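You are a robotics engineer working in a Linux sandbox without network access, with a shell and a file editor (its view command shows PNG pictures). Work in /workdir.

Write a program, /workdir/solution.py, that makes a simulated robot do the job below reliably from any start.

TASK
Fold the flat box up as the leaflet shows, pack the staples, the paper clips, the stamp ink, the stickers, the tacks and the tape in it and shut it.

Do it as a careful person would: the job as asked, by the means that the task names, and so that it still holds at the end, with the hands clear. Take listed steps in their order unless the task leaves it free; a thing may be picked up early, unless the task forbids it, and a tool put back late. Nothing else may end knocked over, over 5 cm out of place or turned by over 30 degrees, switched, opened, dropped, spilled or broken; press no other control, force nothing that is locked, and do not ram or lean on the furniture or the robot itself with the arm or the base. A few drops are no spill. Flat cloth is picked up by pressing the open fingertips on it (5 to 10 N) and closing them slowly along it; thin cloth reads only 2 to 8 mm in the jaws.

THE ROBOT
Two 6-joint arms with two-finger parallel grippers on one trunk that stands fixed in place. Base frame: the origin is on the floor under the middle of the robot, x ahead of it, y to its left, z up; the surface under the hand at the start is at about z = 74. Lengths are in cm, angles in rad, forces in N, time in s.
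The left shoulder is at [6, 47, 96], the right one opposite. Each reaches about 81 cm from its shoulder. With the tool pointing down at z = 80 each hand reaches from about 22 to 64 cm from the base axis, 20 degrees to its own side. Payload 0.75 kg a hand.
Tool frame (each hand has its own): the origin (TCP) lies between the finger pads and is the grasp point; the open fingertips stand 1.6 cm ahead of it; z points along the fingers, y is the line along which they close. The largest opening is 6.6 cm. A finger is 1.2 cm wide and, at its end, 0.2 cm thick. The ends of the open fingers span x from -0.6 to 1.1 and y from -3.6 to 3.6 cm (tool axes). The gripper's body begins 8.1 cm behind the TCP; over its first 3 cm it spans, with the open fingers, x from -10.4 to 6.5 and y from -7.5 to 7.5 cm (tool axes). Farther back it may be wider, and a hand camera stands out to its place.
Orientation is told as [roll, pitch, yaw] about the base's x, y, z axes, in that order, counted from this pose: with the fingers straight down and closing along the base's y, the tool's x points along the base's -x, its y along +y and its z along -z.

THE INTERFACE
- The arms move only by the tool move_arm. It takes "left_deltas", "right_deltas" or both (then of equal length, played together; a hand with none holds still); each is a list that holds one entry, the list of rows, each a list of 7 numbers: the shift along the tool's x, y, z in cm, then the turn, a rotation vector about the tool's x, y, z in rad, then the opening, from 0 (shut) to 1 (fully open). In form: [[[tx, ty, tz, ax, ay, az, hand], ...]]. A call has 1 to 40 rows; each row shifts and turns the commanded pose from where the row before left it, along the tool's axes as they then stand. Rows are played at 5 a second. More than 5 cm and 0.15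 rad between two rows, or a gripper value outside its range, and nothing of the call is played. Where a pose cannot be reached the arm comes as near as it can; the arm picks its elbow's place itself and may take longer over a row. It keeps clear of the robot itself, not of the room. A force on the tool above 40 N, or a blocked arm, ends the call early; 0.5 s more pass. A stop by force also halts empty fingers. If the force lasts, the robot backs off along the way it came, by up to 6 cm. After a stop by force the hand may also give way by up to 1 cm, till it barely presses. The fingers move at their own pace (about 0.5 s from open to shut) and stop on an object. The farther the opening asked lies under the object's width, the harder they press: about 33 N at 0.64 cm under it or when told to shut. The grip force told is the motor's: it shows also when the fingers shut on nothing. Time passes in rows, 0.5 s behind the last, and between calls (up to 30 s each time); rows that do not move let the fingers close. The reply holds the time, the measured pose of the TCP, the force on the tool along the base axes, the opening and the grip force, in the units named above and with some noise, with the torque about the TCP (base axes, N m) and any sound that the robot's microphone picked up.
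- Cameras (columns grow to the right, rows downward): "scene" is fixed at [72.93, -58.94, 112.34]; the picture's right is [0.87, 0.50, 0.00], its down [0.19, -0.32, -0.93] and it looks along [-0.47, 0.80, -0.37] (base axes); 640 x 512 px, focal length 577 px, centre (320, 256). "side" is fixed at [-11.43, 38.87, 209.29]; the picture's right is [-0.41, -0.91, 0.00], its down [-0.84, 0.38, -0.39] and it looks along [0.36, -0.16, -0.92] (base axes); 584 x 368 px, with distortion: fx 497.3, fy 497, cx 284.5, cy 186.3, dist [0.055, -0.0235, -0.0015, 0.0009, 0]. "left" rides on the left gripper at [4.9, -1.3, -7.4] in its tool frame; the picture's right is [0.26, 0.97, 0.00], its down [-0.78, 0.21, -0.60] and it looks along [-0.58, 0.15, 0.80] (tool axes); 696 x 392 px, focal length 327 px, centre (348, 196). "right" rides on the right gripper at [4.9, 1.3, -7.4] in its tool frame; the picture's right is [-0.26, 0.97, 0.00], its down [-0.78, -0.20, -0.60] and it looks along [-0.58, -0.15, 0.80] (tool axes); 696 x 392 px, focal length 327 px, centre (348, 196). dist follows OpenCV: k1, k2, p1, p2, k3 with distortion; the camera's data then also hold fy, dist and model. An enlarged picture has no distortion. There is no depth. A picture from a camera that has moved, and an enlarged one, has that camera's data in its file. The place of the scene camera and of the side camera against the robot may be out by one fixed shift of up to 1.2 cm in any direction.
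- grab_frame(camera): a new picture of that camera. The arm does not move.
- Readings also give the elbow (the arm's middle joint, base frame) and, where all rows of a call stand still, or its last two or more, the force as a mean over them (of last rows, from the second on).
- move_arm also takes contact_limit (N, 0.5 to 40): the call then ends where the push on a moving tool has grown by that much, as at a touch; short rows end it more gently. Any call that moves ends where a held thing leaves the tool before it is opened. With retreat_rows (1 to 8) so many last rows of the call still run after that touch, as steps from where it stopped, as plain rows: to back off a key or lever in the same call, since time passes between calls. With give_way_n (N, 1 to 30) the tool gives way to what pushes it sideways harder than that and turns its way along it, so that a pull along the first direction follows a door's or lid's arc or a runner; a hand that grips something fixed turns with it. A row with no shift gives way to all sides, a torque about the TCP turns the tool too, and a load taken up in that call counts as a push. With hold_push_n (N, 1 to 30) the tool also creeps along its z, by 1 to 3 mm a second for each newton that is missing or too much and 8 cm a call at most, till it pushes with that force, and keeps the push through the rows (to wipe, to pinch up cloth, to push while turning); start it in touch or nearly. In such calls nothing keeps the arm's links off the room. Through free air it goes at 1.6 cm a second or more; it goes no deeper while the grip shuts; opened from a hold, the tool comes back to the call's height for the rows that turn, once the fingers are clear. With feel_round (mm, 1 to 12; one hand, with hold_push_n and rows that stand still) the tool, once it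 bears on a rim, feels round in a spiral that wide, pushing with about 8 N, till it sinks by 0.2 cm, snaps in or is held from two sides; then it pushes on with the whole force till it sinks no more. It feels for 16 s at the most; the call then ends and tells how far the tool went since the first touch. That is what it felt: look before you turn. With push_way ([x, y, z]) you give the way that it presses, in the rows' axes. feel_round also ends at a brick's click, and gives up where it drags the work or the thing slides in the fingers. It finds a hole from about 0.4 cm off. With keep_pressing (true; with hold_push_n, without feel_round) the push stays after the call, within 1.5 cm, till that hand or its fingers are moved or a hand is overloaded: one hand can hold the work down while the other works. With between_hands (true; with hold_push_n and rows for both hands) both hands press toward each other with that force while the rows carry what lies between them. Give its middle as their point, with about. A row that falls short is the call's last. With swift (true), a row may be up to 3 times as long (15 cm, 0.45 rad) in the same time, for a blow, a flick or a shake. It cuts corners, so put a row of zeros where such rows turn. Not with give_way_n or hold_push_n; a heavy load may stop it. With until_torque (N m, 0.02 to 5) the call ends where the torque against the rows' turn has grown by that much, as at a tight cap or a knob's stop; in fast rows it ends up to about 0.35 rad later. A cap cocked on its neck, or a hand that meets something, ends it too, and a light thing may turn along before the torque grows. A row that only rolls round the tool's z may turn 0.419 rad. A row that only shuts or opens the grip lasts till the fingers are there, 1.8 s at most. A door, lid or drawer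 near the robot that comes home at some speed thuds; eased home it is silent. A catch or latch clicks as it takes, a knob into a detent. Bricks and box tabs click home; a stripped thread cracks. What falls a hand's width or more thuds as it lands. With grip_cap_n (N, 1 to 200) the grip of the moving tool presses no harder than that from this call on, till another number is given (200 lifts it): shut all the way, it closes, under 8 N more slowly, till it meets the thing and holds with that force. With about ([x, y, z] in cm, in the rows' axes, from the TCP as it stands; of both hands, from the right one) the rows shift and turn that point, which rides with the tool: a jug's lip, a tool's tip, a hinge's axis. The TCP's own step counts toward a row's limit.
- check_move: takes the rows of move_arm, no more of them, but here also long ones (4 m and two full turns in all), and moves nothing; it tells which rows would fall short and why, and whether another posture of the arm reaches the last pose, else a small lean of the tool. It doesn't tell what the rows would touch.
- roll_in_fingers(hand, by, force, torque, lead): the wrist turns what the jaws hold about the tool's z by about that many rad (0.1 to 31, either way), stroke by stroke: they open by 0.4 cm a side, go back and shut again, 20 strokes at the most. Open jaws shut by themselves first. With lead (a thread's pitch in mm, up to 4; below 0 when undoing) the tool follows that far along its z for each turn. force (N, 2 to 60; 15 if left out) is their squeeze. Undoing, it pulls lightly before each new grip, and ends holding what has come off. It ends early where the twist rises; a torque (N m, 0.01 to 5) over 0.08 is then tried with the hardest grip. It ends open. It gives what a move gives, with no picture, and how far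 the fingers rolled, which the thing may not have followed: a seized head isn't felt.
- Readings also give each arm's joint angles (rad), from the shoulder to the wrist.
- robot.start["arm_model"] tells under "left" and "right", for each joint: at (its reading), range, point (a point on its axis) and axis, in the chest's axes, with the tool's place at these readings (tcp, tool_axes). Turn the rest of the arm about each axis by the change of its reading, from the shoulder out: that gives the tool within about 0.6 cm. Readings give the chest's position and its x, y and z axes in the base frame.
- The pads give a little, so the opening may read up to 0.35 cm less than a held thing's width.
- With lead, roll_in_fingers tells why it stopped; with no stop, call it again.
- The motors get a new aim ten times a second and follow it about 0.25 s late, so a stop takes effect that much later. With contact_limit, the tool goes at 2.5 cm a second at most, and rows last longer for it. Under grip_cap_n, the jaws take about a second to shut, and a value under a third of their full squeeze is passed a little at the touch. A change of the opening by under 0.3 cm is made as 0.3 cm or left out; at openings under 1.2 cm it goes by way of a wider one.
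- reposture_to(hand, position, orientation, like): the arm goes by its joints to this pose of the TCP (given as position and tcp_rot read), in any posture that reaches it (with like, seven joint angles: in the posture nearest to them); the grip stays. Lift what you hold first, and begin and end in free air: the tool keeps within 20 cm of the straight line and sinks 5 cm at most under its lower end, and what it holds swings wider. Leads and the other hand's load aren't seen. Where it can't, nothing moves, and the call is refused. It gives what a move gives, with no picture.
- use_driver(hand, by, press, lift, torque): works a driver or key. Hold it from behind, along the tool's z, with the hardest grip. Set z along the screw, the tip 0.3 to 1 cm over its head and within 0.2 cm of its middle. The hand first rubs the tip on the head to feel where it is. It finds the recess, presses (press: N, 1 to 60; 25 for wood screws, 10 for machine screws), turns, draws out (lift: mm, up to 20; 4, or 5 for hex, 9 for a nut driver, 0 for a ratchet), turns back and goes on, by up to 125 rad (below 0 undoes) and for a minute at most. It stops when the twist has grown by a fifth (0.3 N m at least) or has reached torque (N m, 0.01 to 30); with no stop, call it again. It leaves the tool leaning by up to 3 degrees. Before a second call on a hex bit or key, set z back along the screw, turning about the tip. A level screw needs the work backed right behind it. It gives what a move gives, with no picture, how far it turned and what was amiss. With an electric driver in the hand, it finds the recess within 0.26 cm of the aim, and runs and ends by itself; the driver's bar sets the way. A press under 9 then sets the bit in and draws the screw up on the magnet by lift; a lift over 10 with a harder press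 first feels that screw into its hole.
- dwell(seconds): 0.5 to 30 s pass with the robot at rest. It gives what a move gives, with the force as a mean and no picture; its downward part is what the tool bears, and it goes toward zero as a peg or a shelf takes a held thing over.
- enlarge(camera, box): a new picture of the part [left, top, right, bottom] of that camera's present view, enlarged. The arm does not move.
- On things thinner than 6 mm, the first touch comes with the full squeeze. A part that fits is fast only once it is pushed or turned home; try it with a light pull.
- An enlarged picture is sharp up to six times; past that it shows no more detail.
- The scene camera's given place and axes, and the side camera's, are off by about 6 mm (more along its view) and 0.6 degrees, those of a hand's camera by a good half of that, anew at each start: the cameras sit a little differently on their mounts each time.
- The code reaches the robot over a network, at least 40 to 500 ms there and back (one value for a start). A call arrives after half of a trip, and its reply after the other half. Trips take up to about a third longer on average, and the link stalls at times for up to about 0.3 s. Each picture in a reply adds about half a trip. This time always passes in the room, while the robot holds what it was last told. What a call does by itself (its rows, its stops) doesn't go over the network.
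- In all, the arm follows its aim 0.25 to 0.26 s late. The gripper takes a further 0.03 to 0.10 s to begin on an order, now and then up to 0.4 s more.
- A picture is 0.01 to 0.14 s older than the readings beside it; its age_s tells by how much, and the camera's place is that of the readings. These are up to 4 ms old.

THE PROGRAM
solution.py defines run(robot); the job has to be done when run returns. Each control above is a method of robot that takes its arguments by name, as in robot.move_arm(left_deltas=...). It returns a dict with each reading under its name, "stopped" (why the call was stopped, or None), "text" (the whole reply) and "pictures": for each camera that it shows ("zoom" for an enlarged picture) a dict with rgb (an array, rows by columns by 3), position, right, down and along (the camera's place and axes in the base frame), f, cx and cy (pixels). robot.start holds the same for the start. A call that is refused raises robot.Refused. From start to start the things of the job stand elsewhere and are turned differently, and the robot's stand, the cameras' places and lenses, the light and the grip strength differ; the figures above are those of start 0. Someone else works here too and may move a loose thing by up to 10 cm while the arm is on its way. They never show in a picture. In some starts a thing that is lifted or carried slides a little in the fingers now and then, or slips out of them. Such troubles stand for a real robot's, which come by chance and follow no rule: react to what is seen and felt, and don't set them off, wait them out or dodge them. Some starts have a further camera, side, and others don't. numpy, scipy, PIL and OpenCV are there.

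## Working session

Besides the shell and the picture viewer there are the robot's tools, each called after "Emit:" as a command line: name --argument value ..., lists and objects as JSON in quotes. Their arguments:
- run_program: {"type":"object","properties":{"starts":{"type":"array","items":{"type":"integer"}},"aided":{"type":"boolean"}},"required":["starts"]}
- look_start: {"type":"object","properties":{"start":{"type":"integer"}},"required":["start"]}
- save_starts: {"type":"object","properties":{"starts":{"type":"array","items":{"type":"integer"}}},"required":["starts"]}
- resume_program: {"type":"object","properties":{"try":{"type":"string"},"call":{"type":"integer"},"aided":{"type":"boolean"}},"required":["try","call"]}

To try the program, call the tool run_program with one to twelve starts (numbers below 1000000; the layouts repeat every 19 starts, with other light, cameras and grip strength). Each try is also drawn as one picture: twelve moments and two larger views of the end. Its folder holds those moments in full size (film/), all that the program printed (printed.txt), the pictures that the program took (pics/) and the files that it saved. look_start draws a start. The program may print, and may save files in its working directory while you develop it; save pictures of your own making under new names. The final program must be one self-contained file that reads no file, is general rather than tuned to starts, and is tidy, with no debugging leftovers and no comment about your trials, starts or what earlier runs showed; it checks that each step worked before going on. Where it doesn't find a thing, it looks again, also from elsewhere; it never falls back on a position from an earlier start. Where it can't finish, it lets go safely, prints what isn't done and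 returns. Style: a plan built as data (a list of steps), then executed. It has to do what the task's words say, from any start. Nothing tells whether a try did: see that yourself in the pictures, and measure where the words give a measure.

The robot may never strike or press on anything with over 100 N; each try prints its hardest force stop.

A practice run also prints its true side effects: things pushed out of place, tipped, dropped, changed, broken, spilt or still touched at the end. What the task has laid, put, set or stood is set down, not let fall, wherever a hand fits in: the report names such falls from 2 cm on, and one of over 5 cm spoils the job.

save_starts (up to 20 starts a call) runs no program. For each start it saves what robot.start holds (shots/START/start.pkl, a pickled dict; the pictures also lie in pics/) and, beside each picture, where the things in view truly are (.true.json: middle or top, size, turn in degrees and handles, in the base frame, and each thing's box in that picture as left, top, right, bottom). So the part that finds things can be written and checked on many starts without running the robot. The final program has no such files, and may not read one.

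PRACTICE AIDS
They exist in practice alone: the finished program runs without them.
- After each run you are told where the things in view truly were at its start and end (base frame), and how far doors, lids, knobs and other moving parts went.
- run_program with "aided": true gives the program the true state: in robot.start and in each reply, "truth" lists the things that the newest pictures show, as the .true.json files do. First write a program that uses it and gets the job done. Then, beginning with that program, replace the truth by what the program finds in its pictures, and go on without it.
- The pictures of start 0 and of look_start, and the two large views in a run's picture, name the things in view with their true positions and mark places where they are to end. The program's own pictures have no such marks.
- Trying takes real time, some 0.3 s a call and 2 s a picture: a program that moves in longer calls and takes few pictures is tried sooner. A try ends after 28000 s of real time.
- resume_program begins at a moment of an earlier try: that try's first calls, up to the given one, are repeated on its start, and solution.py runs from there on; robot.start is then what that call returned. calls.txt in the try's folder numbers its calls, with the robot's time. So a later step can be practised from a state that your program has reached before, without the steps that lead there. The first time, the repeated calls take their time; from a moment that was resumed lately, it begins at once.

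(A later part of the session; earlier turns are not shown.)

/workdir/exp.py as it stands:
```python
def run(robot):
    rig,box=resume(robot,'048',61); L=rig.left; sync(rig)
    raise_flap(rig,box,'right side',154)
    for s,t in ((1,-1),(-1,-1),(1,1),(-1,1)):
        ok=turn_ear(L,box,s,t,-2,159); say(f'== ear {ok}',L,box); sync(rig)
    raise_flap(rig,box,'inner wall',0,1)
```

```bash
cd /workdir && ls && wc -l src/* dev.py exp.py && cat build.sh last.sh && cat src/10_geometry.py src/20_arm.py
```

```text
build.sh
dev.py
exp.py
exp_fold.py
kit.py
last.sh
model.py
pics
runs
shots
solution.py
src
start0
tmp
tools.py
vis0.py
  110 src/10_geometry.py
  216 src/20_arm.py
   37 src/30_view.py
  127 src/40_blank.py
   42 src/50_survey.py
  166 src/60_folding.py
  119 dev.py
    6 exp.py
  823 total
#!/bin/bash
cd /workdir; cat src/*.py dev.py exp.py > solution.py; python3 -c "import solution"
#!/bin/bash
# usage: last.sh [cols] [width] -> prints log of the newest run and makes tmp/a.png of its pictures
d=$(ls -d /workdir/runs/* | tail -1); echo $d; cut -c1-260 $d/log.txt; tail -1 $d/printed.txt
python3 - $d $1 $2 <<'P'
import sys; sys.path.insert(0,'/workdir')
from tools import *
fs=[f for f in sorted(glob.glob(sys.argv[1]+'/pics/*.png')) if '/000_' not in f]
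if fs: sheet([bright(cv2.imread(f)) for f in fs],int(sys.argv[2]) if len(sys.argv)>2 else 3,int(sys.argv[3]) if len(sys.argv)>3 else 480)
P
from itertools import product

import cv2
import numpy as np
from scipy import ndimage
from scipy.optimize import least_squares
from scipy.spatial.transform import Rotation

# ---------------------------------------------------------------- geometry

X, Y, Z = np.eye(3)
DOWN = np.diag([-1.0, 1.0, -1.0])


def unit(v):
    v = np.asarray(v, float)
    return v / np.linalg.norm(v)


def spin(vector):
    """Rotation matrix of a rotation vector."""
    x, y, z = vector
    angle = (x * x + y * y + z * z) ** 0.5
    if angle < 1e-9:
        return np.eye(3)
    k = np.array([[0, -z, y], [z, 0, -x], [-y, x, 0]]) / angle
    return np.eye(3) + np.sin(angle) * k + (1 - np.cos(angle)) * k @ k


def rot(axis, degrees):
    return spin(unit(axis) * np.radians(degrees))


def turn_of(matrix):
    return Rotation.from_matrix(matrix).as_rotvec()


def frame(along, across):
    """Tool axes with the fingers pointing along one way and closing across another."""
    z = unit(along)
    y = unit(across - z * np.dot(across, z))
    return np.column_stack([np.cross(y, z), y, z])


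# ---------------------------------------------------------------- the arms' kinematics

SHOULDER = {"left": np.array([6.0, 47.0, 96.0]), "right": np.array([6.0, -47.0, 96.0])}
HANDED = {"left": -1, "right": 1}
UPPER_ARM, FOREARM, HAND, CROOK = 30.594, 30.0, 19.97, 0.1974
LOWEST = np.array([-3.054, -1.815, 0.035, -3.054, -1.833, -3.054])
HIGHEST = np.array([3.054, 1.222, 3.107, 3.054, 2.199, 3.054])
FLANGE = np.array([[0.0, 0.0, 1.0], [0.0, 1.0, 0.0], [-1.0, 0.0, 0.0]])
STIFFNESS = np.array([50.0, 300.0, 170.0, 40.0, 100.0, 10.0])
TIP_X, TIP_Z, SPAN = 0.38, 1.55, 6.6


def links(side, q):
    """Tool point, tool axes, elbow and wrist at the joint angles q."""
    s = HANDED[side]
    axes = spin(Z * s * q[0]) @ spin(Y * q[1])
    elbow = SHOULDER[side] + axes @ [6.0, 0.0, 30.0]
    axes = axes @ spin(Y * (q[2] - np.pi / 2))
    wrist = elbow + axes[:, 0] * FOREARM
    axes = axes @ spin(X * s * q[3]) @ spin(Y * q[4]) @ spin(X * s * q[5]) @ FLANGE
    return wrist + HAND * axes[:, 2], axes, elbow, wrist


def forward(side, q):
    return links(side, q)[:2]


def tip_jacobian(side, q, across):
    """How a finger's end, so far off the tool's middle, moves with each joint."""
    def end(angles):
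        point, axes = forward(side, angles)
        return point + axes @ [TIP_X, across, TIP_Z]

    return np.column_stack([(end(q + step) - end(q)) / 1e-4 for step in np.eye(6) * 1e-4])


def postures(side, point, axes):
    """Both sets of joint angles that give a tool pose; none where it is too far."""
    s = HANDED[side]
    w = point - HAND * axes[:, 2] - SHOULDER[side]
    far = np.linalg.norm(w)
    if not 5 < far < UPPER_ARM + FOREARM - 0.02:
        return []
    waist = np.arctan2(w[1], w[0])
    lift = np.arccos(w[2] / far) - np.arccos((UPPER_ARM ** 2 + far ** 2 - FOREARM ** 2) / (2 * UPPER_ARM * far))
    bend = np.pi - np.arccos((UPPER_ARM ** 2 + FOREARM ** 2 - far ** 2) / (2 * UPPER_ARM * FOREARM))
    m = (spin(Z * waist) @ spin(Y * (lift + bend - np.pi / 2))).T @ axes @ FLANGE.T
    pitch = np.arccos(np.clip(m[0, 0], -1, 1))
    return [np.array([s * waist, lift - CROOK, bend + CROOK, s * np.arctan2(k * m[1, 0], -k * m[2, 0]),
                      k * pitch, s * np.arctan2(k * m[0, 1], k * m[0, 2])]) for k in (1, -1)]


def nearest_posture(side, point, axes, like):
    found = postures(side, point, axes)
    return min(found, key=lambda q: np.abs(q - like).sum()) if found else None


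def within_limits(q, margin=0.0):
    return q is not None and bool(np.all(q > LOWEST + margin) and np.all(q < HIGHEST - margin))


def by_tip(point, axes, across=0.0):
    """Tool pose that puts the fingers' end, so far off the middle, at a point."""
    return np.asarray(point, float) - axes @ [TIP_X, across, TIP_Z], axes


# ---------------------------------------------------------------- moving an arm

class Trouble(Exception):
    """A step did not work out."""


class Arm:
    """One arm, moved in true coordinates: joint offsets, sag and friction are made up for."""

    push = (np.zeros(3), 0.0)

    def __init__(self, rig, side):
        self.rig, self.side = rig, side
        self.offset = np.zeros(6)
        self.mount = np.zeros(6)
        self.trim = np.zeros(6)
        self.way = np.zeros(6)
        self.opening = SPAN
        self.adrift = True
        self.aim = self.read()
        self.goal = self.joints()

    def reading(self, name):
        return self.rig.last[f"{self.side}_{name}"]

    def read(self):
        axes = Rotation.from_euler("xyz", self.reading("tcp_rot")).as_matrix() @ DOWN
        return np.array(self.reading("position"), float), axes

    def joints(self):
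        return np.delete(np.array(self.reading("joint angles"), float), 2) + self.offset

    def pose(self):
        return forward(self.side, self.joints())

    def lag(self, q, way):
        """How far the joints stay behind their aim, under gravity and friction."""
        point, _, elbow, wrist = links(self.side, q)
        out = [np.hypot(*(p - SHOULDER[self.side])[:2]) for p in (elbow, wrist, point)]
        load = 0.105 * out[0] + 0.08 * out[1] + 0.035 * out[2]
        sag = np.array([0, 2.3 * load, 5, 0, 0, 0])
        friction = np.array([5, 5 + 1.05 * load, 8, 3, 2.5, 5])
        return (way * friction - sag) / 1000 - self.trim

    def strain(self, q):
        """How far beyond their place the joints must aim for a finger to push as it should."""
        force, across = self.push
        if not np.any(force):
            return np.zeros(6)
        return force @ tip_jacobian(self.side, q, across) / 100 / STIFFNESS

    def rows(self, joint_path, openings, pace=1):
        """The rows that take the arm through these true joint angles."""
        rows = []
        for q, opening in zip(joint_path, openings):
            self.way = np.clip(self.way + (q - self.goal) / 0.002, -1, 1)
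            aim = q - self.offset + self.lag(q, self.way) + self.strain(q)
            point, axes = forward(self.side, np.clip(aim, LOWEST + 0.003, HIGHEST - 0.003))
            shift, turn = point - self.aim[0], turn_of(self.aim[1].T @ axes)
            parts = int(max(np.linalg.norm(shift) / 4.9, np.linalg.norm(turn) / 0.148) / pace) + 1
            for part in range(parts):
                now = self.aim[1] @ spin(turn * part / parts)
                rows.append([*map(float, now.T @ shift / parts), *map(float, turn / parts), float(np.clip(opening / SPAN, 0, 1))])
            self.aim, self.goal, self.opening = (point, axes), q, opening
        return rows

    def track(self, poses, step, turn, start=None):
        """Joint angles and openings along straight lines through poses (point, axes[, opening])."""
        q, opening = self.goal if start is None else start, self.opening
        point, axes = forward(self.side, q)
        path, openings = [], []
        for pose in poses:
            wide = pose[2] if len(pose) > 2 else opening
            shift, twist = pose[0] - point, turn_of(axes.T @ pose[1])
            parts = int(max(np.linalg.norm(shift) / step, np.linalg.norm(twist) / turn) - 1e-6) + 1
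            for share in np.arange(1, parts + 1) / parts:
                before, q = q, nearest_posture(self.side, point + share * shift, axes @ spin(share * twist), q)
                if not within_limits(q) or np.abs(q - before).max() > 1.0:
                    raise Trouble(f"the {self.side} hand cannot reach {np.round(pose[0])}")
                path.append(q)
                openings.append(opening + share * (wide - opening))
            point, axes, opening = pose[0], pose[1], wide
        return path, openings

    def play(self, path, openings, **options):
        return self.rig.play({self: self.rows(path, openings, 3 if options.get("swift") else 1)}, **options)

    def move(self, *poses, step=2.5, turn=0.11, **options):
        return self.play(*self.track(poses, step, turn), **options)

    def swing(self, q, opening=None, **options):
        """Goes to joint angles by the straight way in joint space."""
        opening = self.opening if opening is None else opening
        path, last = [], forward(self.side, self.goal)
        for share in np.linspace(0, 1, 121)[1:]:
            here = self.goal + share * (q - self.goal)
            point, axes = forward(self.side, here)
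            if share == 1 or np.linalg.norm(point - last[0]) > 3.2 or np.linalg.norm(turn_of(last[1].T @ axes)) > 0.105:
                path.append(here)
                last = point, axes
        return self.play(path, [opening] * len(path), **options)

    def posture_for(self, poses):
        """The joint angles at the first pose from which all the others can be passed through, or None."""
        found = []
        for q in postures(self.side, *poses[0][:2]):
            try:
                path = self.track(poses, 4.0, 0.2, q)[0]
            except Trouble:
                continue
            if all(within_limits(p, 0.09) for p in path) and min(abs(p[4]) for p in path) > 0.12:
                found.append(q)
        return max(found, key=lambda q: q[4]) if found else None

    def effort(self, poses):
        """How far the joints have to turn to begin a path; infinite if it cannot be followed."""
        q = self.posture_for(poses)
        return np.inf if q is None else np.abs(q - self.goal).max() + 10 * (q[4] < 0)

    def begin(self, poses, opening, height):
        """Goes over at a safe height to above the first pose of a path."""
        above = [np.r_[poses[0][0][:2], max(height, poses[0][0][2])], poses[0][1]]
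        q = self.posture_for([above, *poses])
        if q is None:
            raise Trouble(f"the {self.side} hand cannot work at {np.round(poses[0][0])}")
        self.rise(height)
        self.swing(q, opening, grip_cap_n=200)
        if self.adrift:
            self.rezero()

    def rise(self, height):
        lack = height - forward(self.side, self.goal)[0][2]
        if lack > 0.5:
            self.shift(Z * lack)

    def shift(self, by, **options):
        point, axes = forward(self.side, self.goal)
        return self.move((point + by, axes), **options)

    def grip(self, opening, **options):
        return self.play([self.goal], [opening], **options)

    def give(self):
        """How soft the arm is here, against its stiffness at half reach."""
        return max(0.8, (np.hypot(*(forward(self.side, self.goal)[0] - SHOULDER[self.side])[:2]) / 36) ** 2)

    def miss(self):
        return self.pose()[0] - forward(self.side, self.goal)[0]

    def settle(self, tolerance=0.12, tries=3):
        """In free air: corrects the aim until the hand is where it should be."""
        for _ in range(tries):
            wanted = self.goal - self.joints()
            if np.linalg.norm(self.miss()) < tolerance and np.abs(wanted).max() < 0.012:
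                break
            self.trim -= np.clip(wanted, -0.03, 0.03)
            self.way = np.where(np.abs(wanted) > 0.003, np.sign(wanted), self.way)
            self.play([self.goal], [self.opening])

    def resync(self):
        """After a stop the aim is where the arm has got to."""
        self.goal, self.aim, self.way = self.joints(), self.read(), np.zeros(6)
        self.adrift = True

    def rezero(self):
        """In free air: tells the controller outright where the aim is."""
        turned = Rotation.from_matrix(self.aim[1] @ DOWN).as_euler("xyz")
        self.rig.last = self.rig.robot.reposture_to(hand=self.side, position=self.aim[0].tolist(), orientation=turned.tolist(),
                                                    like=list(self.reading("joint angles")))
        self.adrift = False

    def picture(self):
        """The hand camera's picture with the joint readings at which it was taken."""
        view = View(self.rig.robot.grab_frame(camera=self.side)["pictures"][self.side])
        view.joints = self.joints() - self.offset
        view.opening = self.reading("opening")
        view.point, view.axes = self.camera(view.joints)
        return view

    def camera(self, joints, offset=None, mount=None):
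        offset = self.offset if offset is None else offset
        mount = self.mount if mount is None else mount
        point, axes = forward(self.side, joints + offset)
        place, turned = self.rig.hand_camera[self.side]
        return point + axes @ (place + mount[:3]), axes @ spin(mount[3:]) @ turned


class Rig:
    """The robot, its newest readings and its two arms."""

    def __init__(self, robot):
        self.robot, self.last = robot, robot.start
        self.left, self.right = Arm(self, "left"), Arm(self, "right")
        self.hand_camera = {}
        for arm in (self.left, self.right):
            view, (point, axes) = View(robot.start["pictures"][arm.side]), arm.read()
            self.hand_camera[arm.side] = axes.T @ (view.point - point), axes.T @ view.axes

    def play(self, rows, **options):
        """Plays rows of one or both arms; tells whether all of them were reached."""
        count = max(len(r) for r in rows.values())
        for arm, own in rows.items():
            own += [[0.0] * 6 + [own[-1][6]]] * (count - len(own))
        for first in range(0, count, 40):
            deltas = {f"{arm.side}_deltas": [own[first:first + 40]] for arm, own in rows.items()}
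            self.last = self.robot.move_arm(**deltas, **options)
            if self.last["stopped"] or "out of reach" in self.last["text"]:
                for arm in rows:
                    arm.resync()
                return False
        return True

    def picture(self, camera):
        return View(self.robot.grab_frame(camera=camera)["pictures"][camera])
```

```bash
cd /workdir && cat src/30_view.py src/40_blank.py src/50_survey.py
```

```text
# ---------------------------------------------------------------- pictures

class View:
    """A picture and the camera that took it."""

    def __init__(self, picture):
        self.rgb = np.asarray(picture["rgb"])
        self.point = np.array(picture["position"], float)
        u, _, v = np.linalg.svd(np.column_stack([picture[k] for k in ("right", "down", "along")]))
        self.axes = u @ v
        self.focal = np.array([picture["f"], picture.get("fy") or picture["f"]], float)
        self.centre = np.array([picture["cx"], picture["cy"]], float) - 0.5
        self.dist = np.zeros(5) if picture.get("dist") is None else np.resize(np.array(picture["dist"], float), 5)
        smooth = cv2.GaussianBlur(self.rgb.astype(np.float32), (0, 0), 0.8)
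        total = smooth.sum(2)
        self.light = total / np.percentile(total, 90)
        self.warmth = (smooth[..., 0] - smooth[..., 2]) / (total + 10)

    def project(self, points, camera=None):
        point, axes = camera or (self.point, self.axes)
        local = (points - point) @ axes
        flat = local[..., :2] / np.maximum(local[..., 2:], 0.5)
        if self.dist.any():
            k1, k2, p1, p2, k3 = self.dist
            x, y = flat[..., 0], flat[..., 1]
            r2 = np.minimum(x * x + y * y, 1.0)
            k = 1 + r2 * (k1 + r2 * (k2 + r2 * k3))
            flat = np.stack([x * k + 2 * p1 * x * y + p2 * (r2 + 2 * x * x), y * k + p1 * (r2 + 2 * y * y) + 2 * p2 * x * y], -1)
        return flat * self.focal + self.centre

    def sample(self, image, pixels):
        return ndimage.map_coordinates(image, [pixels[..., 1], pixels[..., 0]], order=1, cval=np.nan)

    def ahead(self, points):
        return (points - self.point) @ self.axes[:, 2] > 2


# ---------------------------------------------------------------- the box

# The box's own axes: x across it (to its right side), y from the front wall to the lid, z up,
# from the middle of its underside. Each panel: its parent, a point and the way of its crease, its outline.
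CARD, TABLE = 0.3, 74.0


def mirrored(half):
    return half + [(-x, y) for x, y in half[::-1]]


PANELS = {
    "base": (None, None, None, mirrored([(10.15, -8.65), (10.15, 8.65)])),
    "front wall": ("base", (0, -8.65), (-1, 0), mirrored([(10.3, -14.05), (10.3, -8.65)])),
    "wall top": ("front wall", (0, -14.05), (-1, 0), mirrored([(9.9, -14.65), (9.9, -14.05)])),
    "inner wall": ("wall top", (0, -14.65), (-1, 0),
                   mirrored([(3.8, -19.8), (4.0, -20.1), (7.2, -20.1), (7.4, -19.8), (9.6, -19.8), (9.9, -14.65)])),
    "back wall": ("base", (0, 8.65), (1, 0), mirrored([(10.2, 8.65), (10.2, 14.05)])),
    "lid": ("back wall", (0, 14.05), (1, 0), mirrored([(9.8, 14.05), (9.8, 30.45)])),
    "lid flap": ("lid", (0, 30.45), (1, 0), mirrored([(9.25, 30.45), (8.1, 34.95)])),
}
SIDE = [(10.15, -8.4), (15.5, -8.4), (15.5, 8.4), (10.15, 8.4)]
EAR = [(10.45, 8.4), (15.3, 8.4), (15.3, 12.4), (14.35, 14.36), (10.45, 14.36)]
WING = [(9.8, 14.7), (10.6, 14.9), (11.6, 15.5), (12.5, 16.5), (13.5, 18), (14.25, 19.65), (14.25, 28), (9.8, 29.75)]
for hand, s in HANDED.items():
    PANELS[f"{hand} side"] = ("base", (s * 10.15, 0), (0, -s), [(s * x, y) for x, y in SIDE][::s])
    PANELS[f"{hand} lid wing"] = ("lid", (s * 9.7, 0), (0, -s), [(s * x, y) for x, y in WING][::s])
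    for end, t in (("front", -1), ("back", 1)):
        PANELS[f"{hand} {end} ear"] = (f"{hand} side", (0, t * 8.25), (t, 0), [(s * x, t * y) for x, y in EAR][::s * t])


def blank_outline(step=0.6):
    """Points along the flat blank's rim, and their outward normals."""
    shapes = [np.array(panel[3], np.float32) for panel in PANELS.values()]
    points, normals = [], []
    for shape in shapes:
        for a, b in zip(shape, np.roll(shape, -1, 0)):
            length = np.linalg.norm(b - a)
            count = int(length / step) if length > 0.8 else 0
            normal = np.array([b[1] - a[1], a[0] - b[0]]) / length
            for share in (np.arange(count) + 0.5) / max(count, 1):
                point = a + share * (b - a)
                if all(cv2.pointPolygonTest(other, tuple(map(float, point + normal * out)), False) < 0
                       for other in shapes for out in (0.15, 0.5, 0.8)):
                    points.append([*point, CARD])
                    normals.append([*normal, 0])
    return np.array(points), np.array(normals)


RIM, RIM_NORMALS = blank_outline()


class Box:
    """Where the box stands and how far each crease is bent."""

    def __init__(self, x, y, z, yaw):
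        self.origin, self.yaw = np.array([x, y, z], float), yaw
        self.bend = dict.fromkeys(list(PANELS)[1:], 0.0)

    @property
    def axes(self):
        return rot(Z, self.yaw)

    def at(self, *point):
        return self.origin + np.squeeze(np.array(point, float)) @ self.axes.T

    def place(self, pose):
        """A pose in the box's axes, told in the robot's."""
        return (self.at(pose[0]), self.axes @ pose[1], *pose[2:])


def rim_matches(view, points, normals, camera, reach):
    """Where the card ends in a picture near each given rim point: which were found, pixels, pixel normals."""
    pixels = view.project(points, camera)
    way = view.project(points + 0.1 * normals, camera) - pixels
    way /= np.linalg.norm(way, axis=1)[:, None] + 1e-9
    steps = np.arange(-reach - 4, reach + 4.01, 0.5)
    line = pixels[:, None] + steps[:, None] * way[:, None]
    warmth, light = view.sample(view.warmth, line), view.sample(view.light, line)
    drop = np.nan_to_num((warmth[:, 4:-12] - warmth[:, 12:-4]) * (np.minimum(light[:, :-16], light[:, 16:]) > 0.42))
    best, rows = drop.argmax(1), np.arange(len(points))
    near = best[:, None] + 7 + np.arange(-4, 5)
    weight = np.clip(np.nan_to_num(warmth[:, :-2] - warmth[:, 2:])[rows[:, None], near], 0, None) ** 2 + 1e-12
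    along = (steps[near + 1] * weight).sum(1) / weight.sum(1)
    found = (drop[rows, best] > 0.06) & ((points - camera[0]) @ camera[1][:, 2] > 3)
    return found, pixels + along[:, None] * way, way


def lock_on_blank(view, box):
    """Matches the blank's rim in a hand camera's picture whose place is known only roughly."""
    points, normals = box.at(RIM), RIM_NORMALS @ box.axes.T
    change = np.zeros(6)

    def camera(x):
        return view.point + x[:3], spin(x[3:]) @ view.axes

    for reach in (45, 30, 20, 12, 6, 4):
        found, pixels, way = rim_matches(view, points, normals, camera(change), reach)

        def misfit(x):
            gaps = ((view.project(points[found], camera(x)) - pixels[found]) * way[found]).sum(1)
            return np.r_[gaps, x[:3] * 0.5, x[3:] * 5]

        change = least_squares(misfit, change, loss="cauchy", f_scale=max(0.5, reach / 6)).x
    good = np.flatnonzero(found)[np.abs(misfit(change)[:-6]) < 0.8]
    return RIM[good], pixels[good], way[good]


def calibrate(rig, box, matches):
    """Finds both arms' joint offsets and camera mounts, and the blank's place, from matched rims."""
    arms = (rig.left, rig.right)
    start = np.r_[rig.left.offset, rig.left.mount, rig.right.offset, rig.right.mount, box.origin, box.yaw]
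    spread = np.tile(np.r_[0.02, 0.015, 0.015, 0.05, 0.05, 0.05, [0.25] * 3, [0.006] * 3], 2)

    def misfit(x):
        blank, own = Box(*x[24:]), dict(zip(arms, x[:24].reshape(2, 2, 6)))
        gaps = [((view.project(blank.at(rim), arm.camera(view.joints, *own[arm])) - pixels) * way).sum(1)
                for arm, view, (rim, pixels, way) in matches]
        return np.r_[np.concatenate(gaps) * 0.3, x[:24] / spread, (x[26] - TABLE) * 5]

    x = least_squares(misfit, start, loss="soft_l1", f_scale=1.0, x_scale=np.r_[spread, 1, 1, 1, 1]).x
    for arm, (offset, mount) in zip(arms, x[:24].reshape(2, 2, 6)):
        arm.goal, arm.offset, arm.mount = arm.goal + offset - arm.offset, offset, mount
    box.origin, box.yaw = x[24:27], x[27]
    return np.median(np.abs(misfit(x)[:-25])) / 0.3


# ---------------------------------------------------------------- looking round

PARKED = {"left": np.array([32.0, 36.0, 100.0]), "right": np.array([30.0, -36.0, 100.0])}
BODY = np.array([(x, y, z) for x in (-10.4, -2.0, 6.5) for y in (-7.5, 0.0, 7.5) for z in (-8.1, -12.0)])


def look_pose(arm, target, far, axes):
    """The hand pose in which its camera sees a point from so far, above the fingers."""
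    place, turned = arm.rig.hand_camera[arm.side]
    return target - far * axes @ turned @ unit([0, -0.25, 1]) - axes @ place, axes


def lookouts(arm, box, count):
    """Postures, as unlike as can be, from which the hand's camera sees much of the flat blank."""
    rim, found = box.at(RIM), []
    place, turned = arm.rig.hand_camera[arm.side]
    for y, far, yaw, pitch, roll in product((-12, -3, 8, 20), (23, 30, 38), range(-90, 121, 30), (-15, 5, 25), (-25, 0, 25)):
        point, axes = look_pose(arm, box.at(0, y, 0), far, rot(Z, yaw) @ rot(Y, pitch) @ rot(X, roll) @ DOWN)
        q, body = (postures(arm.side, point, axes) or [None])[0], point + BODY @ axes.T
        if not within_limits(q, 0.15) or q[4] < 0.35 or min(point[2], body[:, 2].min()) < box.origin[2] + 9:
            continue
        if not 19 < body[:, 0].min() or body[:, 0].max() > rim[:, 0].max() + 2:
            continue
        local = (rim - point - axes @ place) @ axes @ turned
        seen = (np.abs(local[:, 0]) < local[:, 2]) & (-0.57 * local[:, 2] < local[:, 1]) & (local[:, 1] < 0.25 * local[:, 2])
        found.append((np.sum(30 / local[seen, 2]), q, axes))
    found = sorted(found, key=lambda item: -item[0])[:max(len(found) // 2, count)]
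    chosen = found[:1]
    while found and len(chosen) < count:
        chosen.append(max(found, key=lambda item: min(np.linalg.norm(item[2] - other[2]) + np.linalg.norm(item[1][:3] - other[1][:3])
                                                      for other in chosen)))
    tour, left = [arm.goal], [item[1] for item in chosen]
    while left:
        tour.append(left.pop(int(np.argmin([np.abs(q - tour[-1]).max() for q in left]))))
    return tour[1:]


def park(arm):
    arm.rise(PARKED[arm.side][2] - 10)
    arm.swing(postures(arm.side, PARKED[arm.side], DOWN)[0], grip_cap_n=200)
    if arm.adrift:
        arm.rezero()
```

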